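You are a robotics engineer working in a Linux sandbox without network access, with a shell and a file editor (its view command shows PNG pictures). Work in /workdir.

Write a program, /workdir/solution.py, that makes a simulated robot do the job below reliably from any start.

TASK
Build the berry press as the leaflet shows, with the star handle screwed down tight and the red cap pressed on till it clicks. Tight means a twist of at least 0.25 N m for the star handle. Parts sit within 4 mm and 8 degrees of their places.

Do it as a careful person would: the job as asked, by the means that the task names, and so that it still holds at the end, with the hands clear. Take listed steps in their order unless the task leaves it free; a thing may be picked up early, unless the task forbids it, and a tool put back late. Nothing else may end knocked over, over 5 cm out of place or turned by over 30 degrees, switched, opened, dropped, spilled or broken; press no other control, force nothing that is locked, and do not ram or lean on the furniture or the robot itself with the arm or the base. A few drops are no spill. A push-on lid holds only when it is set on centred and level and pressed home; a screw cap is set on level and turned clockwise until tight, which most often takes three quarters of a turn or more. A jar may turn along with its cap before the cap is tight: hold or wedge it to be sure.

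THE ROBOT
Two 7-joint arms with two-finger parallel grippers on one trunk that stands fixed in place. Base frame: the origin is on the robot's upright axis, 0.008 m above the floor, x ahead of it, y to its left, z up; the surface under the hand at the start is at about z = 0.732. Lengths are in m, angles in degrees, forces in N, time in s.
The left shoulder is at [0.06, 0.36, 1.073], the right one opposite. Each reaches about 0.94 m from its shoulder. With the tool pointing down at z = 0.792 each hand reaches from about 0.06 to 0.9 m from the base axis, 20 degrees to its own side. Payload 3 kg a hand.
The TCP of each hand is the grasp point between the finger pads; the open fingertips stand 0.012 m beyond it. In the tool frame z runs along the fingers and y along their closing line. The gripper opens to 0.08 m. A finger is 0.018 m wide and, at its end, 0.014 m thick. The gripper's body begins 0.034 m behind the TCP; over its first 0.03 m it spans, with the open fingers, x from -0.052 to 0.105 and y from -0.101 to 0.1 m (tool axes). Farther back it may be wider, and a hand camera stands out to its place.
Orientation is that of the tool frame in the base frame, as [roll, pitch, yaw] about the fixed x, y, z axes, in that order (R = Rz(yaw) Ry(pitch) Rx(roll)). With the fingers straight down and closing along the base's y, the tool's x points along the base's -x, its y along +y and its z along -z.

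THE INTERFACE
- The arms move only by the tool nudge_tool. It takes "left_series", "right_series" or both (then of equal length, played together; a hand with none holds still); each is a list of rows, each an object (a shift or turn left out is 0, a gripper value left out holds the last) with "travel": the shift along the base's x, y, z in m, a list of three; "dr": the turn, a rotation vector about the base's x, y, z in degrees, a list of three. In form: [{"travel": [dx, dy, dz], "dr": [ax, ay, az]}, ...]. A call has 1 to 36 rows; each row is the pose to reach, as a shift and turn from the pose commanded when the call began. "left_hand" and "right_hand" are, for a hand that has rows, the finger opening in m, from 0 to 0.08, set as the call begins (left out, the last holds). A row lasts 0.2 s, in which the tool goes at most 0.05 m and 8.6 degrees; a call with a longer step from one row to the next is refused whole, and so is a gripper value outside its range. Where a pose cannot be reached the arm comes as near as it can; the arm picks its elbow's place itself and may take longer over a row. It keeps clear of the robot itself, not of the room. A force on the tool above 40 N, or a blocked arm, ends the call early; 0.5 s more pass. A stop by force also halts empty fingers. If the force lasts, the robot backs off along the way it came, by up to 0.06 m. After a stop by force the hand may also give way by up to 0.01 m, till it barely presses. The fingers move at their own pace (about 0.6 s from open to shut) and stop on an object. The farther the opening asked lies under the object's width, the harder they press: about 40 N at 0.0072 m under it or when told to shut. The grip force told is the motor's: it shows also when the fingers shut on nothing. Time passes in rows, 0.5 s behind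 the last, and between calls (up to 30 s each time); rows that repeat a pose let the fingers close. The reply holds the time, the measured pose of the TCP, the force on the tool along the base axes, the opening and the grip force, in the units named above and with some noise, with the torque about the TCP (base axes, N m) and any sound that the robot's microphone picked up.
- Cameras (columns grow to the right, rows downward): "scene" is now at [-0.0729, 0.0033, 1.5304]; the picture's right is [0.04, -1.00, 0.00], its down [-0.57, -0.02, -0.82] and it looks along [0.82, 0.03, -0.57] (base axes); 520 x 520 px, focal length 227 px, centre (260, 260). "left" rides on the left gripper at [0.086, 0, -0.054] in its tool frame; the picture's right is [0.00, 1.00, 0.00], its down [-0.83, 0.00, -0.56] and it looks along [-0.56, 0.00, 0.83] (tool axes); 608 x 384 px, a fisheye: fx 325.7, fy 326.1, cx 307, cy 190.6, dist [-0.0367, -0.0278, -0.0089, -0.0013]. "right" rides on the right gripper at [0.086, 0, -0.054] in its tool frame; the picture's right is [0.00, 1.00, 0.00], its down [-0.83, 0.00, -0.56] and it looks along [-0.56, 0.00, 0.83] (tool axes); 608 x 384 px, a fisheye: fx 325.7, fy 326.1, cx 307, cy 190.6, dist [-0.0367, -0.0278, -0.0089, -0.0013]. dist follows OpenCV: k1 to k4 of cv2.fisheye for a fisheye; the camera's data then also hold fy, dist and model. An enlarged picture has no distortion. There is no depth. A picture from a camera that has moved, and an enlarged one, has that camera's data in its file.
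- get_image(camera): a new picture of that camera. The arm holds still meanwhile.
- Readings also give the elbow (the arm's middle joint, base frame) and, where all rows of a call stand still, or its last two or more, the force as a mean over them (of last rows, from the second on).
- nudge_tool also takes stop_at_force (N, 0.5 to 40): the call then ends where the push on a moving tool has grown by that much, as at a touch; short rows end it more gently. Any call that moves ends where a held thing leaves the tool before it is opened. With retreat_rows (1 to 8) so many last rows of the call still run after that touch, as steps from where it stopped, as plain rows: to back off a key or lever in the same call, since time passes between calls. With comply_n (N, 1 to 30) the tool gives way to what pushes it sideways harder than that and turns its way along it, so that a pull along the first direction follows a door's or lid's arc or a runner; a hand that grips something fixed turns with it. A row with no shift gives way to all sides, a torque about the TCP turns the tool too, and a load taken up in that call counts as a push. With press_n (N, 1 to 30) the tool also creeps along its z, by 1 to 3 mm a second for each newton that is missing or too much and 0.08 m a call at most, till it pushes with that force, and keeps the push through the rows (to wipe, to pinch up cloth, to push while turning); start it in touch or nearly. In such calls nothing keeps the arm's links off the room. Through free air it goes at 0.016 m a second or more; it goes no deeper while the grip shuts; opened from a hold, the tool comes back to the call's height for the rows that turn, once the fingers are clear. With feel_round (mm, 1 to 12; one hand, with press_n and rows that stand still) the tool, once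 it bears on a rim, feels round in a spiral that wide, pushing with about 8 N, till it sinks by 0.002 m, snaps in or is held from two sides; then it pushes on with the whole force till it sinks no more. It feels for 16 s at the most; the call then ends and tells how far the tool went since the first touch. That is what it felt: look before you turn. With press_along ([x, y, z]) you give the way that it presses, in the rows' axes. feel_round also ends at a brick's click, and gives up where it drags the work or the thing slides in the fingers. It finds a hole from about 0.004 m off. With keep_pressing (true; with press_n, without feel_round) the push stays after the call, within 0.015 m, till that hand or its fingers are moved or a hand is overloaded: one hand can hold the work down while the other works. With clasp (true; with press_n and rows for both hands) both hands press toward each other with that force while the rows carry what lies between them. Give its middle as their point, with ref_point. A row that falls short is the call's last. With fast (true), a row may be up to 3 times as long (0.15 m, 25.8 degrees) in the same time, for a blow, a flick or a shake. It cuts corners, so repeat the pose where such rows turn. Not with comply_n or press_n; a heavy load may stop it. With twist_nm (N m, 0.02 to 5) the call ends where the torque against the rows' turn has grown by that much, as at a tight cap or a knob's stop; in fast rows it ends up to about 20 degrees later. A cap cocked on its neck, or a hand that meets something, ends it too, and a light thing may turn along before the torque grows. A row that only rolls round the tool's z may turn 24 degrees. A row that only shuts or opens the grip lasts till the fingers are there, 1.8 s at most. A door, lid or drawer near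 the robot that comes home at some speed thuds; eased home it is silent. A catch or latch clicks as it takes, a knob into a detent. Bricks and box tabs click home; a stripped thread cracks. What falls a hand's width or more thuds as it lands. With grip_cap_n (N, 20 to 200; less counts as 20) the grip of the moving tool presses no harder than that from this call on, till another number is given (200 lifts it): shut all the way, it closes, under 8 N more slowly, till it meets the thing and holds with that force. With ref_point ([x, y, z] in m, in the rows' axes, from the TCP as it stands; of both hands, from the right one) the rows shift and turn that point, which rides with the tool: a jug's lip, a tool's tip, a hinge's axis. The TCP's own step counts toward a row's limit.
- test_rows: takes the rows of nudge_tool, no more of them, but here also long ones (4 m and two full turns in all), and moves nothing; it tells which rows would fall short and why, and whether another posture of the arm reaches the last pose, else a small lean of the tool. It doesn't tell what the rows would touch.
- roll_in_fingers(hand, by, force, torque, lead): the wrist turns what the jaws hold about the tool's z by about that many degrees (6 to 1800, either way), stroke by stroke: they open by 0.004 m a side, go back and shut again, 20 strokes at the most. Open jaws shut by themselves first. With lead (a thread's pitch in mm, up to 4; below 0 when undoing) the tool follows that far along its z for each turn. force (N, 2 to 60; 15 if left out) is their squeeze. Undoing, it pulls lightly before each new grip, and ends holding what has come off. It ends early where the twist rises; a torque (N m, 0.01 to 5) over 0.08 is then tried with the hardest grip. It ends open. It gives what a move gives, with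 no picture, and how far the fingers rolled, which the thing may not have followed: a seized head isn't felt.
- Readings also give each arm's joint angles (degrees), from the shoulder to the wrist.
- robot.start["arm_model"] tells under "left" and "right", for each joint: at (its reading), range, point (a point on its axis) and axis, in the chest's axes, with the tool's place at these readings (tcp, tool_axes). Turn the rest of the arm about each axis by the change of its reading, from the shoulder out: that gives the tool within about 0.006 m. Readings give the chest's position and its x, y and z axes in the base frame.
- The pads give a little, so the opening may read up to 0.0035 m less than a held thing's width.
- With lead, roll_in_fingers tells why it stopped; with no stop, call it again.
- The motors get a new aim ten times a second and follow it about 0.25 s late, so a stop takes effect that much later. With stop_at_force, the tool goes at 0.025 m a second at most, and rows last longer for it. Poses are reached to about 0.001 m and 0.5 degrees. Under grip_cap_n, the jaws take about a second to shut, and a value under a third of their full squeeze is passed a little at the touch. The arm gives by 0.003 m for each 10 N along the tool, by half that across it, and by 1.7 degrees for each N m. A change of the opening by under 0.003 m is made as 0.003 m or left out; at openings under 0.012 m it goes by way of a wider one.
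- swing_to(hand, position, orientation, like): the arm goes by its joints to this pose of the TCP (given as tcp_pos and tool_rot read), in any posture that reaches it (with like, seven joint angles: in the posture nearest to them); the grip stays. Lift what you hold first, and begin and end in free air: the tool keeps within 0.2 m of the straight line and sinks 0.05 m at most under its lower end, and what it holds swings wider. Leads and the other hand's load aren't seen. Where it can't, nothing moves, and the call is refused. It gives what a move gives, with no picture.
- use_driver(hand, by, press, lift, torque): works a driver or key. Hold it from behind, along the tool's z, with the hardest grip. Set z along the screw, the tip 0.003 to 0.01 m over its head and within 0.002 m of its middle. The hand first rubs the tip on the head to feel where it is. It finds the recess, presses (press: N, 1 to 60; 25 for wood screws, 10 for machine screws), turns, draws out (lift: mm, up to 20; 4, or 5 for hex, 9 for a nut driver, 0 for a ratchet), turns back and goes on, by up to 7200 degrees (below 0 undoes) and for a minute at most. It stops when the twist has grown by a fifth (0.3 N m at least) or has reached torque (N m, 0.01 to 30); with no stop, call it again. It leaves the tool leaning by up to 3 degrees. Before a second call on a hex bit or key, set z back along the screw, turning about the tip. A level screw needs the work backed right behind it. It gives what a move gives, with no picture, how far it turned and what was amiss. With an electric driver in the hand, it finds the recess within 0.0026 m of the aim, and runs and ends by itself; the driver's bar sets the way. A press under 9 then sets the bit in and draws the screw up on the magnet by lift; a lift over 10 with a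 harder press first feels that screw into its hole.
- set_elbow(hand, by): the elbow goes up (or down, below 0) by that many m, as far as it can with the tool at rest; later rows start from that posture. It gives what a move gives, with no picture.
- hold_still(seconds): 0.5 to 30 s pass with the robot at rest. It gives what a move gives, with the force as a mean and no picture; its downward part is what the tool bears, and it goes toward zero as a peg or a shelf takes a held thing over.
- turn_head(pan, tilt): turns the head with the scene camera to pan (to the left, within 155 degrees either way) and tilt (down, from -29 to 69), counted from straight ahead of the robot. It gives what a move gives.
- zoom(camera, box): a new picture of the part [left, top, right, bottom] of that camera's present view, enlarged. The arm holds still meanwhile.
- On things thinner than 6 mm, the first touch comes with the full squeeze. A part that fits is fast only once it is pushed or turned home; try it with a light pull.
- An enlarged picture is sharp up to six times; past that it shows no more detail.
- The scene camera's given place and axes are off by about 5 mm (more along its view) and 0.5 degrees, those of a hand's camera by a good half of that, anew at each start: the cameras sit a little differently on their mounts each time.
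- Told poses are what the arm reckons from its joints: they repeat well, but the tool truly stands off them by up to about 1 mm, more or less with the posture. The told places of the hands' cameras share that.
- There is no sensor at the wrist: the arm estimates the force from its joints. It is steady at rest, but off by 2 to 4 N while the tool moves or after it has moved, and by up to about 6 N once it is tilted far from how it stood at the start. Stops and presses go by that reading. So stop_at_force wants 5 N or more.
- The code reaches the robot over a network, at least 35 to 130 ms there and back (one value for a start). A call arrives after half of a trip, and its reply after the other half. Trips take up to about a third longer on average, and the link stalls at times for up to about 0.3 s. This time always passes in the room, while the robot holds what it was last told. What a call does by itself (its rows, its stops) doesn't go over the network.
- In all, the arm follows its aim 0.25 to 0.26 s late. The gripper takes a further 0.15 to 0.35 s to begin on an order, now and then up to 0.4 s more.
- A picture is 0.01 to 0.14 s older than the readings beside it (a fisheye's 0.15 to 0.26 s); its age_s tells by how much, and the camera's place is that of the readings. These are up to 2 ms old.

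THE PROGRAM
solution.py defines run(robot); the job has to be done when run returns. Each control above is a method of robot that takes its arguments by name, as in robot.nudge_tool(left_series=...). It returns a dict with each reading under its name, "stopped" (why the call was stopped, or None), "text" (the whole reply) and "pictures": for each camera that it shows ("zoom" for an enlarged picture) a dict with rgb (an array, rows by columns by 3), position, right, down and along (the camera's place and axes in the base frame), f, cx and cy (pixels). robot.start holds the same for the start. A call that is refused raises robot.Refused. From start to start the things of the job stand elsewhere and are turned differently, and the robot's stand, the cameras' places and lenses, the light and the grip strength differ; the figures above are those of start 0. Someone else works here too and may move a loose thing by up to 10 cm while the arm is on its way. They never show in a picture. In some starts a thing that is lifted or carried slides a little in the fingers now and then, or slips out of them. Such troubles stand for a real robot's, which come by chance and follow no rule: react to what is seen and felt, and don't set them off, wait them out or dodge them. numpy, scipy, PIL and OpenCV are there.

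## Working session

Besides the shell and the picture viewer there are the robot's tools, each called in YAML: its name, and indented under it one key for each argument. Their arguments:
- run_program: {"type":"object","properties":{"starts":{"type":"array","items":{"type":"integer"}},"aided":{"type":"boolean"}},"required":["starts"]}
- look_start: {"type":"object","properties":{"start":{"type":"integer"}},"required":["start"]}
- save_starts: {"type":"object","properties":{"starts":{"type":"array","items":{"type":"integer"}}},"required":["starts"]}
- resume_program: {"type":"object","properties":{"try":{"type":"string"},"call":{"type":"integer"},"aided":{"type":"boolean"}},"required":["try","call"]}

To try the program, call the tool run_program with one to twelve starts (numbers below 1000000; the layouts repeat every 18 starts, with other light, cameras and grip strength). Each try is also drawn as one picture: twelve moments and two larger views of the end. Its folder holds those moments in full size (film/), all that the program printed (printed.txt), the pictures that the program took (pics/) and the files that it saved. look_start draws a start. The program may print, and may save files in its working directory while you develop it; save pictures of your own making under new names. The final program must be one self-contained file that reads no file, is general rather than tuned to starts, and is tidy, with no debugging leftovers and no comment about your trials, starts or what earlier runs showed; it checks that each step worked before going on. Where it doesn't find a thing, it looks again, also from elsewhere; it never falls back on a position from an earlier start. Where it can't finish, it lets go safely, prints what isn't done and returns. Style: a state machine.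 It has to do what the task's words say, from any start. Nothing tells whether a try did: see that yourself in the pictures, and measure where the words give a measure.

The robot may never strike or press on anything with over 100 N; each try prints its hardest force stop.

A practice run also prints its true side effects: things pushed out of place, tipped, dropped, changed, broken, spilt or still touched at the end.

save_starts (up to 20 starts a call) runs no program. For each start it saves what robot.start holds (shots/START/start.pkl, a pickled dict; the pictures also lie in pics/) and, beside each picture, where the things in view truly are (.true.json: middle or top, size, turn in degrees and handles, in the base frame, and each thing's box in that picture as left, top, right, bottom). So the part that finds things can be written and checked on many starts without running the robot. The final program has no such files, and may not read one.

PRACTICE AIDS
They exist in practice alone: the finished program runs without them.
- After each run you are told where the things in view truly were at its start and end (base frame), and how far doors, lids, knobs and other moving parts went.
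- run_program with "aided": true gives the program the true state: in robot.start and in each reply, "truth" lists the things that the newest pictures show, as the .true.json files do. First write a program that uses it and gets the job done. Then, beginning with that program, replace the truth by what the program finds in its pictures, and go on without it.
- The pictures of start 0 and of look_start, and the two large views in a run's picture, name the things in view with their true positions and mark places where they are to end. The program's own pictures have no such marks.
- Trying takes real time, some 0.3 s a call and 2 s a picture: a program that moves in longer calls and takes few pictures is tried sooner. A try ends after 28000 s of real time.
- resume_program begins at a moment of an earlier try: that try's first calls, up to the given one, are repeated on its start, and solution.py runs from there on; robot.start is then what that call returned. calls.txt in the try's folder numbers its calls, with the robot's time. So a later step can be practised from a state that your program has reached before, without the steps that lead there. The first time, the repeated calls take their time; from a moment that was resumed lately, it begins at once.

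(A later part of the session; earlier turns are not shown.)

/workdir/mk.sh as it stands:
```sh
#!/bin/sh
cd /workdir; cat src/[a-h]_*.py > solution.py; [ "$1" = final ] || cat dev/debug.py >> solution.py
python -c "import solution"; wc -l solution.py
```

```bash
cd /workdir && cat src/d_vision.py src/e_kin.py
```

```text
# -------------------------------------------------------------------- seeing

DIRECTIONS = 12


def crosswise(slants):
    return np.stack([-np.sin(slants), np.cos(slants)], 1)


def votes(slants):
    """Weights for edges that give each direction the same say; they add up to 1, or less for very few."""
    normals = crosswise(slants)
    return (normals @ inv(normals.T @ normals + np.eye(2)) * normals).sum(1) / 2


class View:
    """The edges in one picture, and the camera that took it.

    The mount's pose is how far the camera truly stands off its told place.
    """

    def __init__(self, picture, mount, hand=None):
        self.mount, self.hand, self.rgb = mount, hand, picture["rgb"]
        self.told = shift(*picture["position"])
        axes = np.array([picture[axis] for axis in ("right", "down", "along")])
        self.told[:3, :3] = Rotation.from_matrix(axes.T).as_matrix()
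        self.focal = np.array([picture["f"], picture.get("fy", picture["f"])])
        self.centre = np.array([picture["cx"], picture["cy"]]) - 0.5
        self.bend = picture.get("dist")
        self.corner = np.array(self.rgb.shape[1::-1]) - 1
        self.index(*self.find_edges())

    def find_edges(self):
        """The pixels on sharp edges (shadows have soft ones), and each edge's slant."""
        image = cv2.GaussianBlur(self.rgb.astype(np.float32), (0, 0), 0.9)
        gain = 25 / np.sqrt(cv2.blur(image, (15, 15)) + 15)
        across, down = ((cv2.Sobel(image, -1, *order) * gain).astype(np.int16) for order in ((1, 0), (0, 1)))
        steepness = np.hypot(across, down).max(2)
        least = max(2.5 * np.median(steepness), 18)
        sharp = steepness > 1.8 * cv2.erode(steepness, np.ones((5, 5)))
        rows, columns = np.nonzero(sharp * cv2.Canny(across, down, least, 1.7 * least, L2gradient=True))
        slopes = across[rows, columns] + 1j * down[rows, columns]
        return np.stack([columns, rows], 1), np.angle(-(slopes ** 2).sum(1)) / 2

    def index(self, spots, slants):
        """Keep edges for lookup: in a tree, and as a map of distances for each direction."""
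        self.spots, self.slants, self.tree = spots, slants, KDTree(self.features(spots, slants))
        self.distances = np.ones((DIRECTIONS, *self.rgb.shape[:2]), np.uint8)
        for number, layer in enumerate(self.distances):
            columns, rows = spots[np.cos(2 * (slants - np.pi * number / DIRECTIONS)) > 0.83].T
            layer[rows, columns] = 0
            layer[:] = cv2.convertScaleAbs(np.minimum(cv2.distanceTransform(layer, cv2.DIST_L2, 3), 99), alpha=4)
            layer[[0, -1]] = layer[:, [0, -1]] = 255

    def without(self, things):
        """This view, less the edges that the hand and known things account for."""
        known = np.zeros(self.rgb.shape[:2], np.uint8)
        for thing in filter(None, [*things, self.hand]):
            for solid in thing.shape.solids:
                points = carry(thing.pose, solid.skin(4 * MM))
                pixels = self.project(points[self.shows(points)]).round().astype(np.int32)
                if len(pixels):
                    cv2.fillConvexPoly(known, cv2.convexHull(pixels), 1)
        kept = cv2.dilate(known, np.ones((5, 5)))[self.spots[:, 1], self.spots[:, 0]] == 0
        rest = copy(self)
        rest.index(self.spots[kept], self.slants[kept])
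        return rest

    @staticmethod
    def features(pixels, slants):
        return np.column_stack([pixels, 3 * np.cos(2 * slants), 3 * np.sin(2 * slants)])

    @property
    def pose(self):
        return self.told @ self.mount.pose

    @property
    def eye(self):
        return self.pose[:3, 3]

    def scale(self, point):
        """Pixels to the metre at a point."""
        return self.focal[0] / norm(point - self.eye, axis=-1)

    def project(self, points):
        points = within(self.pose, points)
        if self.bend is None:
            return points[..., :2] / points[..., 2:] * self.focal + self.centre
        out = np.hypot(points[..., :1], points[..., 1:2]) + 1e-12
        off = np.minimum(np.arctan2(out, points[..., 2:]), 1.2)
        return points[..., :2] * (off / out * np.polyval([*self.bend[::-1], 1], off * off)) * self.focal + self.centre

    def shows(self, points):
        pixels = self.project(points)
        return ((pixels > 3) & (pixels < self.corner - 3)).all(1) & (angle(points - self.eye, self.pose[:3, 2]) < 57)

    def shows_red(self, points):
        columns, rows = np.clip(self.project(points) + 0.5, 0, self.corner).astype(int).T
        red, green, blue = cv2.blur(self.rgb, (5, 5))[rows, columns].astype(float).T
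        return red + blue - 2 * green > 0.09 * (red + green + blue + 30)

    def edges(self, thing, others):
        """The edges of a thing that the picture should show, in the thing's frame."""
        edges = thing.shape.outline(within(thing.pose, self.eye), thing.shape.step)
        points = carry(thing.pose, edges[:, :3])
        shown = self.shows(points)
        for other in [*others, self.hand]:
            if other not in (thing, None):
                shown[shown] = ~other.hides(points[shown], self.eye)
        return edges[shown]

    def draw(self, edges, poses):
        """Where the edges come to lie in the picture for each pose, and their slants."""
        turned = poses[:, :3, :3].transpose(0, 2, 1)
        points = edges[:, :3] @ turned + poses[:, None, :3, 3]
        pixels = self.project(points)
        along = self.project(points + 0.1 * MM * edges[:, 3:] @ turned) - pixels
        return pixels, np.arctan2(along[..., 1], along[..., 0])

    def likeness(self, edges, poses, slack):
        """For each pose, the share of the edges that lie on the picture's, give or take the slack."""
        if not len(edges):
            return np.zeros(len(poses))
        pixels, slants = self.draw(edges[::len(edges) // 120 + 1], poses)
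        columns, rows = np.clip(pixels + 0.5, 0, self.corner).astype(int).T
        layers = np.rint(slants.T * (DIRECTIONS / np.pi)).astype(int) % DIRECTIONS
        worth = np.exp(-(np.arange(256) / 4 / (1 + slack * self.scale(poses[0, :3, 3]))) ** 2)
        return votes(slants[0]) @ worth[self.distances[layers, rows, columns]]

    def matches(self, edges, pose, slack):
        """Which edges the picture shows, their slants, and the ways in pixels to where it shows them."""
        (pixels,), (slants,) = self.draw(edges, pose[None])
        far, nearest = self.tree.query(self.features(pixels, slants))
        return far < 1.2 + slack * self.scale(carry(pose, edges[:, :3])), slants, self.spots[nearest] - pixels

    def misses(self, edges, pose, slack):
        """The edges' points that have a match, their miss in pixels, and how a shift would change it."""
        found, slants, ways = self.matches(edges, pose, slack)
        points, normals = carry(pose, edges[found, None, :3]), crosswise(slants[found])
        moved = (self.project(points + 1e-5 * np.eye(3)) - self.project(points)) / 1e-5
        return points[:, 0], (ways[found] * normals).sum(1), (moved @ normals[..., None])[..., 0]


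class Doubt:
    """How far a thing may be off its pose: in mm along and degrees about the axes of a frame."""

    def __init__(self, thing, travel, spin, frame=None):
        self.thing, self.start, self.off = thing, thing.pose, np.zeros(6)
        self.frame = shift(*thing.place) if frame is None else frame
        self.spread = np.r_[np.multiply(travel, [MM] * 3), np.radians(spin) * np.ones(3)]

    def poses(self, offs):
        steps = offs * self.spread
        motions = np.tile(np.eye(4), (len(steps), 1, 1))
        motions[:, :3, :3], motions[:, :3, 3] = Rotation.from_rotvec(steps[:, 3:]).as_matrix(), steps[:, :3]
        return self.frame @ motions @ inv(self.frame) @ self.start

    def settle(self, off):
        self.off, self.thing.pose = off, self.poses(off[None])[0]

    def slopes(self, frame, points, pulls):
        pulls = pulls @ frame[:3, :3]
        return np.hstack([pulls, np.cross(within(frame, points), pulls)]) * self.spread


def scatter(doubt, views, others):
    """Try many poses within the doubt, ever closer round the best ones."""
    chance, thing = np.random.default_rng(0), doubt.thing
    reach = doubt.spread[:3].max() + doubt.spread[3:].max() * thing.shape.size / 4
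    best, width = np.zeros((30, 6)), 1.0
    while width == 1 or width * reach > 0.8 * MM:
        offs = np.vstack([best, np.repeat(best, 20, 0) + width * chance.normal(size=(600, 6))])
        poses = doubt.poses(offs)
        scores = np.mean([view.likeness(view.edges(thing, others), poses, width * reach / 4) for view in views], 0)
        best = offs[np.argsort(0.002 * (offs ** 2).sum(1) - scores)[:30]]
        doubt.settle(best[0])
        width *= 0.6


def refine(doubts, views, others):
    """Least squares on the edges, for things and camera mounts alike."""
    mounts = [view.mount for view in views]
    pairs = [(view, doubt.thing) for view in views for doubt in doubts if doubt.thing not in mounts]
    for count, slack in enumerate(MM * np.array([2, 1.5, 1, 1, 0.7, 0.7, 0.5, 0.5])):
        if count % 4 == 0:
            outlines = [view.edges(thing, others) for view, thing in pairs]
        slopes, wanted = [np.eye(6 * len(doubts))], [-doubt.off for doubt in doubts]
        for (view, thing), edges in zip(pairs, outlines):
            points, misses, pulls = view.misses(edges, thing.pose, slack)
            weights = 4 / np.sqrt(len(edges) + 20) / np.hypot(1, 2 * misses / (1 + slack * view.scale(points)))
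            pulls = pulls * weights[:, None]
            slopes.append(np.hstack([doubt.slopes(doubt.frame, points, pulls) if doubt.thing is thing
                                     else doubt.slopes(view.pose, points, -pulls) * (doubt.thing is view.mount)
                                     for doubt in doubts]))
            wanted.append(misses * weights)
        steps = np.linalg.lstsq(np.vstack(slopes), np.concatenate(wanted))[0]
        for doubt, step in zip(doubts, steps.reshape(-1, 6)):
            doubt.settle(doubt.off + step)


def agreement(thing, views, others):
    """The share of a thing's edges that the pictures bear out; the worst picture counts.

    A crease between two faces may not show in flat light, so only a missing contour counts against it.
    """
    shares = []
    for view in views:
        edges = view.edges(thing, others)
        behind = edges[:, :3] + MM * unit(edges[:, :3] - within(thing.pose, view.eye))
        found, slants, _ = view.matches(edges, thing.pose, 0.5 * MM)
        due = found | (thing.shape.gap(behind) > -0.15 * MM)
        shares.append(votes(slants[due]) @ found[due])
    return min(shares)


def fit(doubt, views, others):
    """Move a thing to where the pictures show it, and tell how well they do."""
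    scatter(doubt, views, others)
    refine([doubt], views, others)
    return agreement(doubt.thing, views, others)


def locate(thing, view, others):
    """Fit an upright thing that may be some centimetres off its place, in any direction."""
    thing.pose = next(likely_poses([view], thing.shape, [thing.pose], lattice(*[spaced(-0.05, 0.05, 0.005)] * 3), 1))
    return fit(Doubt(thing, 7, (0.01, 0.01, 3)), [view], others)


def calibrate(thing, views, others):
    """Find an upright thing and the cameras' mounts together, from views all round it."""
    mounts = list(dict.fromkeys(view.mount for view in views))
    slopes, wanted = [0.1 * np.eye(3 * len(mounts), 3 * len(mounts) + 3)], [np.zeros(3 * len(mounts))]
    for view in views:
        locate(thing, view, others)
        slopes.append(np.hstack([-view.pose[:3, :3] * (mount is view.mount) for mount in mounts] + [np.eye(3)]))
        wanted.append(thing.place)
    *offsets, place = np.linalg.lstsq(np.vstack(slopes), np.concatenate(wanted))[0].reshape(-1, 3)
    thing.pose = placed(thing.pose, place)
    for mount, offset in zip(mounts, offsets):
        mount.pose = mount.pose @ shift(*offset)
    refine([Doubt(thing, 5, (0.01, 0.01, 2))] + [Doubt(mount, 4, 0.4) for mount in mounts], views, others)
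    return agreement(thing, views, others)


def likely_poses(views, shape, lies, spots, count):
    """The most promising poses for a shape that lies in one of some ways on one of the spots."""
    poses, scores = [], []
    cells = np.unique((spots - spots.min(0)) // (0.23 if len(views) == 1 else 0.14), axis=0, return_inverse=True)[1]
    for lie, cell in product(lies, np.unique(cells)):
        batch, score = np.tile(lie, (np.sum(cells == cell), 1, 1)), 1
        batch[:, :3, 3] += spots[cells == cell]
        for view in views:
            edges = shape.outline(within(batch.mean(0), view.eye), 2.5 * shape.step)
            score = score * view.likeness(edges, batch, 2 * MM + shape.size / 100)
            kept = np.argsort(-score)[:len(batch) // 20 + 3]
            batch, score = batch[kept], score[kept]
        poses.append(batch)
        scores.append(score)
    poses, scores = np.vstack(poses), np.concatenate(scores)
    for _ in range(count):
        best = poses[scores.argmax()]
        yield best
        scores[(norm((poses - best)[:, :2, 3], axis=1) < 0.015) & (angle(poses[:, :3, 2], best[:3, 2]) < 25)] = -1


# ---------------------------------------------------------------- kinematics

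class Linkage:
    """One arm's joints, for many postures at once. Angles are in radians here.

    The ranges are narrowed to postures with the elbow well bent and the wrist not flipped.
    """

    SEEDS = np.radians([[0, 30, 0, 90, 0, 60, 0], [0, 40, 0, 130, 0, -25, 0]])

    def __init__(self, model, chest):
        self.rest = np.radians(model["at"])
        self.low, self.high = np.radians(model["range"]).T
        self.low[3:6] = np.radians([44, -125, -30])
        self.high[4] = np.radians(125)
        self.points = carry(chest, model["point"])
        self.axes = unit(np.array(model["axis"]) @ chest[:3, :3].T)
        self.tool = shift(*model["tcp"])
        self.tool[:3, :3] = Rotation.from_matrix(np.array(model["tool_axes"]).T).as_matrix()
        self.tool = chest @ self.tool
        self.shoulder = self.points[0]

    def forward(self, joints):
        """The tool's poses, and a point on each joint's axis with that axis."""
        frame = np.tile(np.eye(4), (len(joints), 1, 1))
        points, axes = [], []
        for point, axis, turned in zip(self.points, self.axes, (joints - self.rest).T):
            points.append(frame[:, :3, :3] @ point + frame[:, :3, 3])
            axes.append(frame[:, :3, :3] @ axis)
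            step = np.tile(np.eye(4), (len(joints), 1, 1))
            step[:, :3, :3] = Rotation.from_rotvec(turned[:, None] * axis).as_matrix()
            step[:, :3, 3] = point - step[:, :3, :3] @ point
            frame = frame @ step
        return frame @ self.tool, np.stack(points, 1), np.stack(axes, 1)

    def solve(self, poses, near=None):
        """Postures for the poses, and their strain (infinite where out of reach)."""
        seeds = self.SEEDS if near is None else near[None]
        joints = np.tile(seeds, (len(poses), 1))
        poses = np.repeat(poses, len(seeds), 0)
        if near is None:
            joints[:, 0] = np.radians(bearing((poses[:, :3, 3] - self.shoulder).T)) * self.axes[0, 2]
        middle, half = (self.high + self.low) / 2, (self.high - self.low) / 2
        for count in range(32):
            tool, points, axes = self.forward(joints)
            miss = np.hstack([(poses - tool)[:, :3, 3], 0.3 * (poses - tool)[:, :3, 2]])
            slope = np.concatenate([np.cross(axes, tool[:, None, :3, 3] - points),
                                    0.3 * np.cross(axes, tool[:, None, :3, 2])], 2)
            ease = -0.2 * ((joints - middle) / half) ** 5 - joints * [0, 0, 0.3, 0, 0, 0, 0]
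            ease *= (count < 24) * np.array([1, 1, 1, 1, 1, 1, 0])
            wanted = miss - np.einsum("nji,nj->ni", slope, ease)
            square = slope.transpose(0, 2, 1) @ slope + np.eye(6) * (1e-2 if count < 8 else 1e-4)
            step = ease + (slope @ np.linalg.solve(square, wanted[..., None]))[..., 0]
            step /= np.maximum(1, abs(step).max(1, keepdims=True) / 0.4)
            joints = np.clip(joints + step, self.low, self.high)
        tool, _, axes = self.forward(joints)
        have, want = tool[:, :3, 0], poses[:, :3, 0]
        joints[:, 6] += np.arctan2((np.cross(have, want) * axes[:, 6]).sum(1), (have * want).sum(1))
        joints[:, 6] -= 2 * np.pi * np.round((joints[:, 6] - (middle if near is None else near)[6]) / (2 * np.pi))
        room = np.degrees(np.minimum(joints - self.low, self.high - joints))
        strain = 2 * np.exp(-room / 14).sum(1) + 0.3 * joints[:, 2] ** 2 + 0.2 * joints[:, 4] ** 2
        strain[(norm(miss, axis=1) > MM) | (room[:, 6] < 6)] = np.inf
        better = np.arange(0, len(poses), len(seeds)) + strain.reshape(-1, len(seeds)).argmin(1)
        return joints[better], strain[better]

    def forearm(self, joints):
        """The centres of balls of FOREARM_RADIUS that cover the forearm in one posture."""
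        _, (points,), (axes,) = self.forward(joints[None])
        back, inward = unit(points[3] - points[5]), axes[5] * self.axes[0, 2]
        return points[5] + lattice((0, 0.07, 0.14, 0.21), (0, 0.065)) @ np.stack([back, inward])
```

```bash
cd /workdir && cat src/f_arm.py src/g_scene.py
```

```text
# ------------------------------------------------------------------- the arms

FOREARM_RADIUS = 0.055
WIDE_OPEN = 0.08
HALF_OPEN = 0.056
FINGERTIP = 0.012
CAMERA_MOUNT = shift(0.086, 0, -0.054) @ turn("y", -34.2) @ turn("z", 90)


class Trouble(Exception):
    """A step did not work out."""


class Obstacles:
    """What an arm has to keep clear of."""

    def __init__(self, bench, things):
        self.bench, self.things = bench, things
        self.points = np.vstack([thing.skin for thing in things] + [bench.place])

    def gap(self, body, graze=0.0):
        """The least gap to a thing that moves; it may come nearer to the bench by `graze`."""
        return min(body.gap(self.points).min(), self.bench.gap(body.skin).min() + graze)

    def forearm_gap(self, balls):
        return min(cdist(balls, self.points).min(), self.bench.gap(balls, 0.15).min()) - FOREARM_RADIUS


class Link:
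    """The robot and its latest readings."""

    def __init__(self, robot):
        self.robot, self.readings, self.sounds = robot, dict(robot.start), []

    def call(self, control, **arguments):
        try:
            reply = getattr(self.robot, control)(**arguments)
        except self.robot.Refused as refusal:
            raise Trouble(f"{control} was refused: {refusal}") from refusal
        self.readings.update(reply)
        self.sounds += [row for row in reply["text"].splitlines() if row.startswith("heard")]
        return reply


@dataclass
class Stance:
    """A pose of a tool that is in reach and has room."""
    cost: float = np.inf
    tool: np.ndarray = None
    joints: np.ndarray = None
    lift: float = 0.0       # by how much it had to be raised for that

    def __bool__(self):
        return self.tool is not None


class Arm:
    def __init__(self, link, side):
        self.link, self.side = link, side
        chest = shift(*link.readings["chest position"])
        chest[:3, :3] = np.array(link.readings["chest axes"]).T
        self.linkage = Linkage(link.readings["arm_model"][side], chest)
        self.home = shift(0.42, 0.5 if side == "left" else -0.5, 1.07) @ leaning(180, 0)
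        self.mount = Thing(None, np.eye(4))
        self.load = None  # what it holds, with its pose in the tool frame

    def reading(self, name):
        return np.array(self.link.readings[f"{self.side}_{name}"], float)

    @property
    def pose(self):
        return shift(*self.reading("tcp_pos")) @ turn("xyz", self.reading("tool_rot"))

    @property
    def joints(self):
        return np.radians(self.reading("joint angles"))

    @property
    def opening(self):
        return float(self.reading("width"))

    @property
    def hand(self):
        return Thing(hand_shape(round(self.opening / MM)), self.pose)

    def view(self):
        return View(self.link.call("get_image", camera=self.side)["pictures"][self.side], self.mount, self.hand)

    def gap(self, obstacles, tool, joints, opening, load=None, graze=0.0):
        """The room that the arm, and its load, would have in a pose."""
        gap = obstacles.gap(Thing(hand_shape(round(opening / MM)), tool), graze)
        if gap > 0 and load:
            gap = min(gap, obstacles.gap(Thing(load.shape, tool @ load.pose)))
        if gap > 0:
            gap = min(gap, obstacles.forearm_gap(self.linkage.forearm(joints)) - 6 * MM)
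        return gap

    def stance(self, tools, opening, obstacles, lifts, hover, limit=np.inf):
        """The easiest of some poses to come down to from `hover` above, raised as little as need be."""
        best = Stance(limit)
        hand = hand_shape(round(opening / MM))
        tools = [tool for tool in tools
                 if tool[2, 2] < -0.25 and obstacles.gap(Thing(hand, raised(tool, lifts[-1])), graze=MM) > 1.5 * MM]
        if not tools:
            return Stance()
        postures, strains = self.linkage.solve(tools + [raised(tool, hover) for tool in tools])
        costs = (strains + 0.04 * norm(postures - self.joints, axis=1)).reshape(2, -1).max(0)
        costs += [min(1.2 * norm(change(self.pose, tool)[1]), 0.3) for tool in tools]
        for index in np.argsort(costs):
            if costs[index] >= best.cost:
                break
            for lift in lifts[::-1]:
                tool = raised(tools[index], lift)
                if self.gap(obstacles, tool, postures[index], opening, graze=MM) < 1.5 * MM:
                    break
                room = self.gap(obstacles, tool, postures[index], opening, graze=0.02)
                cost = costs[index] + 60 * (lift - lifts[0]) + 0.5 * np.exp(-room / 0.008)
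                if cost < best.cost:
                    best = Stance(cost, tool, postures[index], lift)
        return best or Stance()

    def rows(self, poses):
        rows, spin, start = [], np.zeros(3), self.pose
        for pose in poses:
            travel, short = change(start, pose)
            spin = min(short, short - 2 * np.pi * unit(short), key=lambda way: norm(way - spin))
            rows.append({"travel": travel.tolist(), "dr": np.degrees(spin).tolist()})
        return {f"{self.side}_series": rows}

    def reaches(self, poses):
        some = poses[::-(len(poses) // 36 + 1)][::-1]
        return "every row is in reach" in self.link.call("test_rows", **self.rows(some))["text"]

    def is_at(self, pose, slack=0.005):
        travel, spin = change(self.pose, pose)
        return norm(travel) + 0.05 * norm(spin) < slack

    def follow(self, poses, opening=None, **options):
        """Go through the poses, till something stops the arm. Gives the last reply."""
        if opening is not None:
            options[f"{self.side}_hand"] = float(np.clip(opening, 0, WIDE_OPEN))
        for first in range(0, len(poses), 30):
            stretch = poses[first:first + 30]
            reply = self.link.call("nudge_tool", **self.rows(stretch), **options)
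            if reply["stopped"] or not self.is_at(stretch[-1]):
                break
        return reply

    def move(self, goal, opening=None, step=0.03, **options):
        """Go straight to a pose and settle there."""
        return self.follow(through([self.pose, goal], step) + [goal] * 2, opening, **options)

    def lower(self, goal, force=9):
        """Go gently to a pose. Tells how far from it a touch has stopped the tool."""
        stopped = self.move(goal, step=0.003, stop_at_force=force)["stopped"]
        return norm(change(self.pose, goal)[0]) if stopped or not self.is_at(goal) else 0.0

    def grip(self, opening):
        self.follow([self.pose] * 5, opening)

    def back_off(self):
        if not self.load:
            self.grip(self.opening + 0.007)
        self.move(raised(self.pose, np.clip(self.home[2, 3] - self.pose[2, 3], 0, 0.05)))

    def raise_elbow(self):
        """Long moves let the elbow sink; all plans count on it being up."""
        _, (points,), _ = self.linkage.forward(self.linkage.solve([self.pose], self.joints)[0])
        sag = float(points[3, 2] - self.reading("elbow")[2])
        if sag > 0.03:
            self.link.call("set_elbow", hand=self.side, by=sag)

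    def ways(self, goal, joints, obstacles, opening):
        """Paths up, across and down to a pose that keep clear of everything, the lowest first."""
        start = self.pose
        for height in max(start[2, 3], goal[2, 3]) + np.arange(0, 0.3, 0.025):
            first, last = raised(start, height - start[2, 3]), raised(goal, height - goal[2, 3])
            (before,), _ = self.linkage.solve([first], self.joints)
            (after,), _ = self.linkage.solve([last], joints)
            postures = spaced(before, after, 0.1)
            tools = self.linkage.forward(postures)[0]
            straight = np.linspace(first[:3, 3], last[:3, 3], len(tools))
            for across in [placed(*pair) for pair in zip(tools, straight)], list(tools):
                if all(self.gap(obstacles, *state, opening, self.load) > 0.015 for state in zip(across, postures)):
                    yield through([start, first]) + through([first, *across[1:-1], last]) + through([last, goal])

    def travel(self, goal, joints, obstacles, opening=None):
        """Go to a pose, in a posture like the given one, over whatever is in between."""
        self.raise_elbow()
        widest = max(self.opening, opening or 0)
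        for way in islice(self.ways(goal, joints, obstacles, widest), 6):
            if self.reaches(way):
                stopped = self.follow(way + [goal] * 2, opening)["stopped"]
                break
        else:
            stopped = self.swing(goal, joints, obstacles) or self.move(goal, opening)["stopped"]
        if stopped or not self.is_at(goal):
            raise Trouble(f"the {self.side} hand did not arrive: {stopped or 'it fell short'}")

    def swing(self, goal, joints, obstacles):
        """Change the posture by stages, high above the work, and end above a pose. Tells what stopped the arm."""
        height = max(obstacles.bench.place[2] + 0.36, goal[2, 3])
        self.move(raised(self.pose, max(0, height - self.pose[2, 3])))
        stages = spaced(self.joints, joints, 1.0)[1:]
        for stage, tool in zip(stages, self.linkage.forward(stages)[0]):
            (posture,), _ = self.linkage.solve([raised(tool, height - tool[2, 3])], stage)
            (tool,), _, _ = self.linkage.forward(posture[None])
            reply = self.link.call(
                "swing_to", hand=self.side, position=tool[:3, 3].tolist(), like=np.degrees(posture).tolist(),
                orientation=Rotation.from_matrix(tool[:3, :3]).as_euler("xyz", degrees=True).tolist())
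            if reply["stopped"]:
                return reply["stopped"]
        return None

    def go_home(self, obstacles):
        if not self.is_at(self.home):
            self.travel(self.home, self.linkage.solve([self.home])[0][0], obstacles)

    def go_look(self, target, distance, like, obstacles, asides=(0,)):
        """Bring the camera to where it sees a point, turned much like a given pose.

        The point is seen at one of the angles `asides` to the right of the picture's middle.
        """
        tools, costs = [], []
        turned = [like] + [leaning(*angles) for angles in product(range(0, 360, 30), (0, 20, 40, 60))]
        for tool, side, farther in product(turned, asides, (0, 0.04, 0.09)):
            camera = tool @ CAMERA_MOUNT @ turn("y", side)
            eye = target - (distance + farther) * camera[:3, 2]
            tools.append(nudged(tool, eye - camera[:3, 3]))
            hidden = any(thing.hides(target[None], eye)[0] for thing in obstacles.things)
            costs.append(2 * norm(change(like, tool)[1]) + 10 * farther + 5 * hidden)
        postures, strains = self.linkage.solve(np.array(tools))
        for index in np.argsort(costs + strains)[:np.isfinite(strains).sum()]:
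            if self.gap(obstacles, tools[index], postures[index], WIDE_OPEN, self.load) > 0.02:
                return self.travel(tools[index], postures[index], obstacles, None if self.load else WIDE_OPEN)
        raise Trouble(f"the {self.side} hand finds no place to look from")


# ------------------------------------------------------------------ the scene

class Scene:
    """Where the board, the pan and the parts are. A part that is lost or held has no pose."""

    TILE = 88   # an enlarged picture of so many pixels is still sharp

    def __init__(self, link):
        self.link, self.mount = link, Thing(None, np.eye(4))
        self.bench, self.rack = Thing(Shape(BOARD, TABLE, BEHIND_BOARD)), Thing(RACK)
        self.pan = Part(PAN.shape, kind=PAN)
        self.parts = [Part(kind.shape, kind=kind) for kind in [STAVE] * 8 + [HOOP, PLATE, SPACER, WASHER, HANDLE, CAP]]

    def first(self, kind):
        return next(part for part in self.parts if part.kind is kind)

    def mounted(self):
        return [part for part in self.parts if part.mounted]

    def things(self, *apart):
        return [thing for thing in (self.rack, self.pan, *self.parts) if thing.pose is not None and thing not in apart]

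    def obstacles(self, *apart):
        return Obstacles(self.bench, self.things(*apart))

    def glance(self):
        return View(self.link.call("get_image", camera="scene")["pictures"]["scene"], self.mount)

    def overview(self):
        """The head camera's view of all that the arms can reach, put together from enlarged pictures."""
        whole = self.glance()
        corners = whole.project(np.vstack([lattice((0.36, 1.02), (-0.66, 0.66), [0.73]), [0.9, 0, 0.95]]))
        count = np.minimum(np.ceil(np.ptp(corners, axis=0) / self.TILE), whole.corner // self.TILE).astype(int)
        first = (corners.min(0) + corners.max(0) - count * self.TILE) / 2
        left, top = np.clip(first, 0, whole.corner - count * self.TILE).astype(int).tolist()
        tiles = [[self.link.call("zoom", camera="scene", box=[x, y, x + self.TILE, y + self.TILE])["pictures"]["zoom"]
                  for x in range(left, left + count[0] * self.TILE, self.TILE)]
                 for y in range(top, top + count[1] * self.TILE, self.TILE)]
        rgb = np.vstack([np.hstack([tile["rgb"] for tile in row]) for row in tiles])
        return View({**tiles[0][0], "rgb": rgb}, self.mount)

    def find_pan(self, view):
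        known = self.pan.pose is not None
        middle = self.pan.place if known else np.array([0.7, 0, 0.745])
        spots = middle + lattice(spaced(-0.26, 0.26, 0.005), spaced(-0.32, 0.32, 0.005), [0])
        found = Thing(PAN.shape, next(likely_poses([view], PAN.shape, facing((0, 15, 30)), spots, 1)))
        share = fit(Doubt(found, (5, 5, 1), (0.01, 0.01, 8)), [view], [])
        if (share if known else locate(found, view, [])) < PAN.clarity:
            raise Trouble("the pan is not to be seen")
        self.move_pan(found.pose)
        self.orient_pan([view])

    def orient_pan(self, views):
        """The slots look alike; the spout and the posts tell which way round the pan stands."""
        def shown(pose):
            return sum(agreement(Thing(SPOUT_AND_POSTS, pose), [view], []) for view in views)
        self.move_pan(max((self.pan.pose @ turned for turned in turns(8)), key=shown))

    def move_pan(self, pose):
        for part in self.mounted():
            part.pose = pose @ inv(self.pan.pose) @ part.pose
        self.pan.pose = pose

    def track_pan(self, views, hidden_by=()):
        """Correct the pan's pose, by more where it fits poorly. Tells whether the pan is still there."""
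        found, others = Thing(PAN.shape, self.pan.pose), [*self.things(self.pan), *hidden_by]
        shares = {found: fit(Doubt(found, (2, 2, 0.5), (0.01, 0.01, 1)), views, others)}
        if shares[found] < 0.8:
            for trial in (Thing(PAN.shape, self.pan.pose @ turned) for turned in facing((-20, 0, 20))):
                shares[trial] = fit(Doubt(trial, (10, 10, 0.5), (0.01, 0.01, 7)), views, others) - 0.08
        found = max(shares, key=shares.get)
        if shares[found] > PAN.clarity:
            self.move_pan(found.pose)
        return shares[found] > PAN.clarity

    def find_board(self, view):
        spots = self.pan.place + lattice(*[spaced(-0.18, 0.18, 0.006)] * 2, [0])
        lies = facing(range(-24, 25, 2))
        boards = [Thing(BOARD_WITH_STAVES, pose) for pose in likely_poses([view], BOARD_WITH_STAVES, lies, spots, 2)]
        shares = [fit(Doubt(board, (4, 4, 0.2), (0.01, 0.01, 1)), [view], [self.pan]) for board in boards]
        if max(shares) < 0.5:
            raise Trouble("the board with the staves is not to be seen")
        self.bench.pose = self.rack.pose = boards[np.argmax(shares)].pose
        for stave, holder in zip(self.parts, HOLDERS):
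            stave.pose = self.rack.pose @ holder

    def find_leaflet(self, views):
        """The leaflet stands behind the board. Unless it is found, the arms keep out of all that room."""
        spots = carry(self.bench.pose, lattice(spaced(0.21, 0.36, 0.004), spaced(-0.4, 0, 0.004), [-9 * MM]))
        lies = facing(bearing(self.bench.pose[:3, 0]) + np.arange(-12, 13))
        leaflet = Thing(LEAFLET, next(likely_poses(views, LEAFLET, lies, spots, 1)))
        if fit(Doubt(leaflet, (4, 4, 0.2), (0.01, 0.01, 1)), views, []) > 0.55:
            room = Block(1.035 * LEAFLET_CORNERS, inv(self.bench.pose) @ leaflet.pose @ shift(-0.01))
            self.bench.shape = Shape(BOARD, TABLE, room)

    def align_rack(self, part):
        """A stave that was measured in its holder tells more exactly where the rack is."""
        off = min((part.place - carry(self.rack.pose, holder[:3, 3]) for holder in HOLDERS), key=norm)
        if norm(off) < 10 * MM:
            self.rack.pose = nudged(self.rack.pose, 0.75 * off)

    def stands(self, kind):
        """Free places to put a part down, in groups: upright, tipped so that it falls upright, and lying.

        A stave only stands in the rack. All else goes on the table before the board.
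        """
        obstacles = self.obstacles(self.rack)
        for tilt in (0, -90) if kind is STAVE else (0, 25, -90):
            poses = [shift(-0.21, y, -9 * MM) @ grounded(kind.shape, turn("zyz", (roll, tilt, heading)))
                     for y, heading, roll in product((0, -0.14, 0.14), (-45, 45), (0, 90) if kind is STAVE else [0])]
            stands = [Thing(kind.shape, self.rack.pose @ pose) for pose in (poses if tilt or kind is not STAVE else HOLDERS)]
            yield [stand.pose for stand in stands if obstacles.gap(stand, graze=0.03) > 0.01]

    def spots(self, views, step):
        """Points of the board and the table that the views show."""
        spots = lattice(spaced(-0.36, 0.3, step), spaced(-0.53, 0.53, step), [0.0])
        spots = spots[self.bench.shape.gap(spots + [-0.01, 0, MM]) > 0]
        spots[:, 2] -= TABLE.gap(spots) * (BOARD.gap(spots) > MM)
        spots = carry(self.bench.pose, spots)
        return spots[np.all([view.shows(spots) & (view.scale(spots) > 700) for view in views], 0)]

    def lost(self, kind):
        return [part for part in self.parts if part.kind is kind and part.pose is None]

    def is_credible(self, kind, trial, views):
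        """Whether a part can be where it seems to be. The leaflet's print may look like anything."""
        rays = [(view.eye, trial.place - view.eye) for view in views]
        behind = np.array([eye + ray * (self.bench.place[2] + MM - eye[2]) / ray[2] for eye, ray in rays])
        return (all(norm(thing.place - trial.place) > 0.012 for thing in self.things())
                and trial.gap(self.obstacles(self.rack).points).min() > -3.5 * MM
                and (self.bench.gap(behind).min() > 0 or self.bench.gap(trial.skin + 0.03 * UP).min() > 0.02)
                and (kind is not CAP or all(view.shows_red((trial.skin + trial.place) / 2).mean() > 0.4 for view in views)))

    def search(self, kind, views, lies, spots, known, guesses=()):
        """Look for the lost parts of a kind near some guesses, and on spots where no known thing shows.

        Gives the hunches that were too weak to go by, with their shares.
        """
        if kind is CAP:
            rough, spots = views, spots[np.all([view.shows_red(spots + 9 * MM * UP) for view in views], 0)]
        else:
            rough = [view.without(known) for view in views]
        poses = [*guesses, *(part.last_seen for part in self.lost(kind) if part.last_seen is not None)]
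        poses += likely_poses(rough, kind.shape, lies, spots, 4 ** len(views)) if len(spots) else ()
        shares, hunches, spin = {}, {}, 3 ** len(views) if kind is HOOP else 12
        for trial in (Thing(kind.shape, pose) for pose in poses):
            shares[trial] = fit(Doubt(trial, (4, 4, 2 * len(views)), spin), views, self.things())
        for trial in sorted(shares, key=shares.get, reverse=True):
            sunk = -Thing(GROUND, self.bench.pose).gap(trial.skin).min(initial=0)
            if self.lost(kind) and sunk < 5.5 * MM and self.is_credible(kind, trial, views):
                trial.pose = nudged(trial.pose, sunk * unit(views[0].eye - trial.place))
                if shares[trial] > kind.clarity + 0.08:
                    self.lost(kind)[0].pose = trial.pose
                elif shares[trial] > 0.85 * kind.clarity:
                    hunches[trial] = shares[trial]
        return hunches

    def search_nearby(self, kind, views, point):
        """Look round a point for parts that lie any way up, also on the rack, the pan or their seats."""
        spots = self.spots(views, 5.5 * MM)
        spots = spots[norm((spots - point)[:, :2], axis=1) < 0.2]
        on_rack = spots[self.rack.gap(spots) < 0.025] + 0.011 * UP
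        on_pan = spots[norm(spots - self.pan.place, axis=1) < 0.09] + 0.027 * UP
        heights = [0] if kind is STAVE else [kind.proud, kind.drop / 2]
        seats = [raised(self.pan.pose @ seat, height) for seat, height in product(kind.seats, heights) if len(on_pan)]
        known = self.things(self.rack, self.pan)
        return self.search(kind, views, any_rests(kind), np.vstack([spots, on_rack, on_pan]), known, seats)

    def take_stock(self, view, apart=None):
        """See which loose parts are still where they were, and look for the others upright."""
        loose = [part for part in self.parts if not part.mounted and part is not apart]
        for part in loose:
            if part.pose is not None:
                trial, others = Thing(part.shape, part.pose), self.things(part)
                if len(view.edges(trial, others)) > 40 and fit(Doubt(trial, 2, 1), [view], others) < 0.5:
                    part.lose(part.pose)
        for part in sorted(loose, key=lambda part: -part.shape.size):
            if part.pose is None and part.kind is not STAVE:
                upright = [grounded(part.shape, pose) for pose in facing(range(0, 360 // len(part.kind.turns), 20))]
                self.search(part.kind, [view], upright, self.spots([view], 4 * MM), self.things())

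    def free_seats(self, part):
        """The seats for a part in which no other one was seen, those far from the rack first."""
        others = [Thing(other.shape, other.last_seen if other.pose is None else other.pose)
                  for other in self.parts if other.kind is part.kind and other is not part]
        seats = [seat for seat in part.kind.seats
                 if all(other.gap(carry(self.pan.pose @ seat, 0.7 * part.shape.skin)).min() > 2 * MM for other in others)]
        return sorted(seats, key=lambda seat: (inv(self.rack.pose) @ self.pan.pose @ seat)[1, 3])

    def nearest_seat(self, part):
        return min(part.kind.seats, key=lambda seat: norm(carry(self.pan.pose, seat[:3, 3]) - part.place))

    def misfit(self, part):
        """How far a part is beside and above its seat, and by how much it leans."""
        off = inv(self.pan.pose @ self.nearest_seat(part)) @ part.pose
        lean = min(angle((off @ turned)[:3, 2], UP) for turned in part.kind.turns)
        return norm(off[:2, 3]), off[2, 3], lean

    def is_on(self, part):
        """Whether a part is near enough to its seat for the work to go on."""
        limits = {HOOP: (10 * MM, 35 * MM, 20), PLATE: (3.5 * MM, 45 * MM, 7)}
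        return all(np.less(self.misfit(part), limits.get(part.kind, (3.5 * MM, part.kind.proud + 3 * MM, 7))))
```

```bash
cd /workdir && cat dev/debug.py q.sh p.sh ed.py; ls runs | tail -15
```

```text
# ---- development only
import pickle,time,traceback
np.set_printoptions(suppress=True,linewidth=200,precision=1)
_B=None;_log=[];_truth=[]
_NAMES={'pan':'pan','stave':'stave','hoop':'hoop','pressing plate':'plate','spacer':'block','washer':'washer','star handle':'handle','red cap':'cap'}
def _t(): return _B.link.readings['time_s']
_call=Link.call;_n=[0]
def _dcall(s,c,**a):
    r=_call(s,c,**a);_n[0]+=1
    ex=[x for x in r['text'].split('\n') if not x.startswith(('left_','right_','chest','head','time_s')) and 'joints allow' not in x and 'every row' not in x]
    if c in('zoom','get_image'):
        if r.get('truth'):
            if c=='get_image': _truth[:]=r['truth']
        S=_B.scene;h=a['camera']
        A={x.side:x for x in _B.arms}.get(h)
        p=dict(next(iter(r['pictures'].values())));del p['rgb']
        _log.append(dict(n=_n[0],state=_st[0],cam=h,pic=p,truth=r.get('truth'),tool=A and A.pose,opening=A and A.opening,load=A and A.load and A.load.pose,mount=(A or S).mount.pose,
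            leaflet=np.unique(np.vstack(S.bench.shape.solids[2].lines),axis=0)*1000,pan=S.pan.pose,bench=S.bench.pose,parts=[p.pose for p in S.parts],part=_B.part and S.parts.index(_B.part)))
    elif ex or r['stopped'] or c in('swing_to','set_elbow'):
        h=_B.arm.side
        print('   ',_t(),'#',_n[0],c,[x.split('; the commanded')[0][:150] for x in ex],r.get(h+'_tcp_pos'),r.get(h+'_contact_force'),r.get(h+'_width'))
    return r
Link.call=_dcall
_vinit=View.__init__;_fits=[]
def _dv(s,*a):
    _vinit(s,*a);s.n=_n[0]
View.__init__=_dv
_SH={id(k.shape):k.name for k in(PAN,STAVE,HOOP,PLATE,SPACER,WASHER,HANDLE,CAP)};_SH[id(RACK)]='rack';_SH[id(BOARD_WITH_STAVES)]='board'
_fit=fit
def fit(doubt,views,others):
    q=_fit(doubt,views,others);t=doubt.thing
    _fits.append(dict(n=_n[0],state=_st[0],name=_SH.get(id(t.shape)),views=[v.n for v in views],start=doubt.start,frame=doubt.frame,spread=doubt.spread,pose=t.pose,q=q,others=[(_SH.get(id(o.shape)),o.pose) for o in others if o is not t]))
    k=[k for k in(PAN,STAVE,HOOP,PLATE,SPACER,WASHER,HANDLE,CAP) if k.shape is t.shape]
    if k and views[0].hand is not None and _st[0]!='calibrate' and (_st[0]!='find' or q>.55):
        n=_NAMES[k[0].name];c=carry(t.pose,[0,-.012,.085]) if n=='pan' else t.place
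        T=[x for x in _truth if x['name'].split()[-1]==n];d=change(doubt.start,t.pose);F=doubt.frame[:3,:3]
        s=f"      #{_n[0]} fit {n} v{len(views)} q{q:.2f} moved {d[0]@F*1000} {np.degrees(d[1]@F)} tilt {angle(t.pose[:3,2],UP):.0f}"
        if T:
            x=min(T,key=lambda x:norm(c-x['centre']));s+=f"/{x['tilt']} err {(c-x['centre'])*1000}"
        print(s)
    return q
_st=['']
def _wrap(name):
    f=getattr(Build,name)
    def g(s):
        _st[0]=name
        print(_t(),'#',_n[0],name.upper(),s.part.kind.name if s.part else '',s.arm.side[0],np.degrees(s.arm.joints).round().astype(int),'w',s.arm.opening,'cpu',round(time.process_time()),
              f'cost {s.grasp.cost:.2f} lift {s.grasp.lift*1000:.0f} hold {s.part.kind.holds.index(s.hold) if s.hold in s.part.kind.holds else -1}' if name in('pick','insert') else '')
        return f(s)
    g.__name__=name;setattr(Build,name,g)
for _k in 'survey calibrate arrange find approach pick carry insert inspect screw press finish recover give_up park settle'.split():
    if hasattr(Build,_k): _wrap(_k)
_mis=Build.check_seat
def _desc():
    P=[t for t in _truth if 'pan' in t['name']]
    if not P: return ''
    P=P[0];pan=shift(*P['centre'])@turn('z',P['yaw'])@shift(0,.012,-.085);o=[];h=''
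    for t in _truth:
        q=within(pan,t['centre'])*1000
        if norm(q[:2])>60 or t is P or 'board' in t['name']: continue
        if 'stave' in t['name']:
            b=round(bearing(q)/45)*45;o.append((b%360,f"{t['tilt']*np.sign(within(turn('z',b),q)[0]-46):.0f}"))
        else: h+=f"{t['name'].split()[-1]} d{norm(q[:2]):.0f}@{bearing(q)%360:.0f} z{q[2]:.0f} t{t['tilt']} "
    return h+'| '+' '.join(x[1] for x in sorted(o))
def _dmis(s,*a):
    r=_mis(s,*a);print('      misfit',np.array(r)*[1000,1000,1],_desc());return r
Build.check_seat=_dmis
def run(robot):
    global _B
    _B=Build(robot)
    try: _B.run()
    except Exception: print(traceback.format_exc())
    pickle.dump(_log,open('log.pkl','wb'));pickle.dump(_fits,open('fits.pkl','wb'))
    print(' '*2500)
#!/bin/sh
# short log
grep -E '^[a-z_]+: |Not done|Traceback|DROP|PICK|PARK|misfit|force on the tool [^c]|Error' runs/$1/printed.txt | grep -v 'injected' | sed -E 's/\[[-0-9 ]*\] w [0-9.]* cpu [0-9]*//; s/^[0-9.]* //; s/; the commanded.*//; s/ +misfit (\[[^]]*\]).*/  OK \1/; s/stopped in row [0-9]* .[a-z]* hand.: //' | cut -c1-${2:-130} | uniq -c | sed 's/^ *1 //;s/^ *//'
#!/bin/sh
# p.sh run [from] [lines]
sed 's/ *$//' runs/$1/printed.txt | tail -n +${2:-1} | head -${3:-400} | cut -c1-${4:-230}
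import glob
def sub(old,new,n=1):
    fs=[f for f in sorted(glob.glob('/workdir/src/*.py'))+['/workdir/dev/debug.py'] if old in open(f).read()]
    assert len(fs)==1,(fs,old[:80])
    s=open(fs[0]).read();assert n==0 or s.count(old)==n,(s.count(old),old[:80])
    open(fs[0],'w').write(s.replace(old,new))
def between(a,b,new):
    fs=[f for f in sorted(glob.glob('/workdir/src/*.py')) if a in open(f).read()];assert len(fs)==1,(fs,a)
    s=open(fs[0]).read();i=s.index(a);j=s.index(b,i+1) if b else len(s)
    open(fs[0],'w').write(s[:i]+new+s[j:])
045_start17
045_start22
045_start28
045_start47
045_start7
046_start28
046_start300
046_start301
046_start302
046_start303
046_start304
046_start305
046_start306
046_start307
046_start64
```

```bash
cd /workdir && ./mk.sh final && awk 'length>120{print FILENAME": "FNR": "length": "$0}' src/*.py; python -m pyflakes solution.py 2>&1 | head; python - <<'E'
import ast,re,collections
s=open('solution.py').read();t=ast.parse(s)
names=set()
for n in ast.walk(t):
    if isinstance(n,(ast.FunctionDef,ast.ClassDef)): names.add(n.name)
    if isinstance(n,ast.Name) and isinstance(n.ctx,ast.Store): names.add(n.id)
    if isinstance(n,ast.alias): names.add(n.asname or n.name)
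    if isinstance(n,ast.Attribute) and isinstance(n.ctx,ast.Store): names.add(n.attr)
for n in sorted(names):
    if len(re.findall(r'\b'+re.escape(n)+r'\b',s))<2: print('unused',n)
E
ls runs/046_start300; cat runs/046_start300/*.txt | tail -30 | cut -c1-200
```

```text
1768 solution.py
src/c_parts.py: 83: 122:     return [hold for hold in spares if hand_shape(round(hold.opening / MM)).gap(within(hold.tool, shape.skin)).min() > MM]
src/g_scene.py: 111: 125:             stands = [Thing(kind.shape, self.rack.pose @ pose) for pose in (poses if tilt or kind is not STAVE else HOLDERS)]
src/g_scene.py: 132: 124:                 and (kind is not CAP or all(view.shows_red((trial.skin + trial.place) / 2).mean() > 0.4 for view in views)))
src/g_scene.py: 187: 122:                  if all(other.gap(carry(self.pan.pose @ seat, 0.7 * part.shape.skin)).min() > 2 * MM for other in others)]
src/h_build.py: 129: 122:         for (detour, goal_stance), hold in product(enumerate(goals), sorted(part.kind.holds, key=lambda hold: hold.cost)):
src/h_build.py: 224: 125:             choices.append({arm: arm.stance(side @ CLASPS, HALF_OPEN, obstacles, [0], HOVER) for arm, side in sides.items()})
src/h_build.py: 396: 126:         slide = slides[np.minimum(cdist(ends, obstacles.points).min(1), obstacles.bench.gap(ends + 0.15 * UP, 0.15)).argmax()]
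python3.13: No module named pyflakes
unused __bool__
calls.txt
film
film.png
fits.pkl
log.pkl
pics
printed.txt
solution.py
      #529 fit cap v1 q0.87 moved [-0.9  0.1  0. ] [-1.2  0.2 -0.8] tilt 1/1 err [0.8 0.2 0.5]
      #529 fit pan v1 q0.87 moved [0.3 0.6 0. ] [-0.   0.   0.1] tilt 0/0 err [-0.1  1.   0.2]
1130.3 # 530 INSERT red cap l [15 30 14 96 -8 55 30] w 0.0171 cpu 198 cost 0.28 lift 3 hold -1
1136.3 # 533 INSPECT red cap l [15 27 14 95 -7 59 30] w 0.0249 cpu 198 
      #539 fit pan v2 q0.69 moved [-0.1 -0.3 -0.1] [ 0.  -0.  -0.1] tilt 0/0 err [-0.1  0.7  0.2]
      #539 fit pan v2 q0.67 moved [ 0.  -0.3 -0. ] [ 0.   0.  -1.1] tilt 0/0 err [0.9 5.  0.2]
      #539 fit pan v2 q0.68 moved [-0.  -0.3 -0.1] [ 0.  -0.  -0.2] tilt 0/0 err [-0.1  0.7  0.2]
      #539 fit pan v2 q0.70 moved [ 0.1 -0.2 -0.1] [ 0.   0.  -9.8] tilt 0/0 err [ 0.1 -1.3  0.1]
      #539 fit cap v2 q0.96 moved [-0.4 -0.   0. ] [-0.1 -0.7  0.1] tilt 1/0 err [-0.5  0.3  1.2]
      #539 fit cap v2 q0.97 moved [-0.4 -0.1 -0.5] [-0.1 -0.6 -0. ] tilt 1/0 err [-0.5  0.2  1.1]
      #539 fit cap v2 q0.96 moved [-0.8 -0.4 -0.1] [-0.  -0.2 -0.4] tilt 1/0 err [-0.6  0.2  1.2]
      #539 fit cap v2 q0.96 moved [-0.1  0.   0.1] [ 0.1 -0.2 -0. ] tilt 1/0 err [-0.6  0.2  1.2]
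      misfit [0.5 2.1 0.8] hoop d2@237 z75 t0 plate d1@182 z51 t0 block d1@3 z94 t0 washer d0@181 z121 t0 handle d0@181 z138 t0 cap d0@181 z169 t0 | -0 -2 -0 0 0 0 0 -0
1140.8 # 539 PRESS red cap l [19 33 14 85 -8 63 32] w 0.0795 cpu 202 
    1160.8 # 551 nudge_tool ['heard: snap'] [0.6599, 0.0511, 0.9467] [-2.1, 3.9, 17.5] 0.0
      #558 fit pan v2 q0.75 moved [ 0.2 -0.2 -0. ] [ 0.  0. -0.] tilt 0/0 err [0.  0.6 0.1]
      #558 fit pan v2 q0.69 moved [ 0.2 -0.2 -0. ] [ 0.   0.  -3.8] tilt 0/0 err [1.3 5.3 0.1]
      #558 fit pan v2 q0.75 moved [ 0.1 -0.2 -0. ] [ 0.  -0.   0.1] tilt 0/0 err [-0.   0.5  0.1]
      #558 fit pan v2 q0.74 moved [ 0.3 -0.1 -0. ] [ 0.   0.  -2.1] tilt 0/0 err [ 0.6 -3.1  0.1]
      #558 fit cap v2 q0.93 moved [-0.3  0.1 -1.2] [-0.1 -0.5 -3.4] tilt 0/0 err [-0.3  0.2  0.9]
      #558 fit cap v2 q0.96 moved [-0.3  0.1 -1.7] [-0.4 -0.7  1.1] tilt 1/0 err [-0.2  0.2  0.9]
      #558 fit cap v2 q0.96 moved [ 0.2  0.2 -1.3] [ 0.  -0.  -0.4] tilt 1/0 err [-0.2  0.2  0.9]
      #558 fit cap v2 q0.96 moved [0. 0. 0.] [-0.1  0.  -0. ] tilt 1/0 err [-0.2  0.2  0.9]
      misfit [0.3 0.8 0.7] hoop d2@237 z75 t0 plate d1@182 z51 t0 block d1@3 z94 t0 washer d0@181 z121 t0 handle d0@181 z138 t0 cap d0@181 z168 t0 | -0 -2 -0 0 0 0 0 -0
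1167.5 # 558 FINISH red cap l [ 19  34  15  84 -10  64  33] w 0.08 cpu 205 
      #564 fit pan v2 q0.81 moved [-0.1  0.2 -0. ] [ 0.  -0.   0.1] tilt 0/0 err [-0.1  0.8  0.1]
      #564 fit hoop v2 q0.84 moved [ -1.5   0.8 -10.6] [-0.8  0.5  0. ] tilt 1/0 err [ 0.4  0.2 -0.3]
      misfit [ 1.7 -0.4  0.9] hoop d2@237 z75 t0 plate d1@182 z51 t0 block d1@3 z94 t0 washer d0@181 z121 t0 handle d0@181 z138 t0 cap d0@181 z168 t0 | -0 -2 -0 0 0 0 0 -0
The press is built.
                                                                                                                                                                                                        
```

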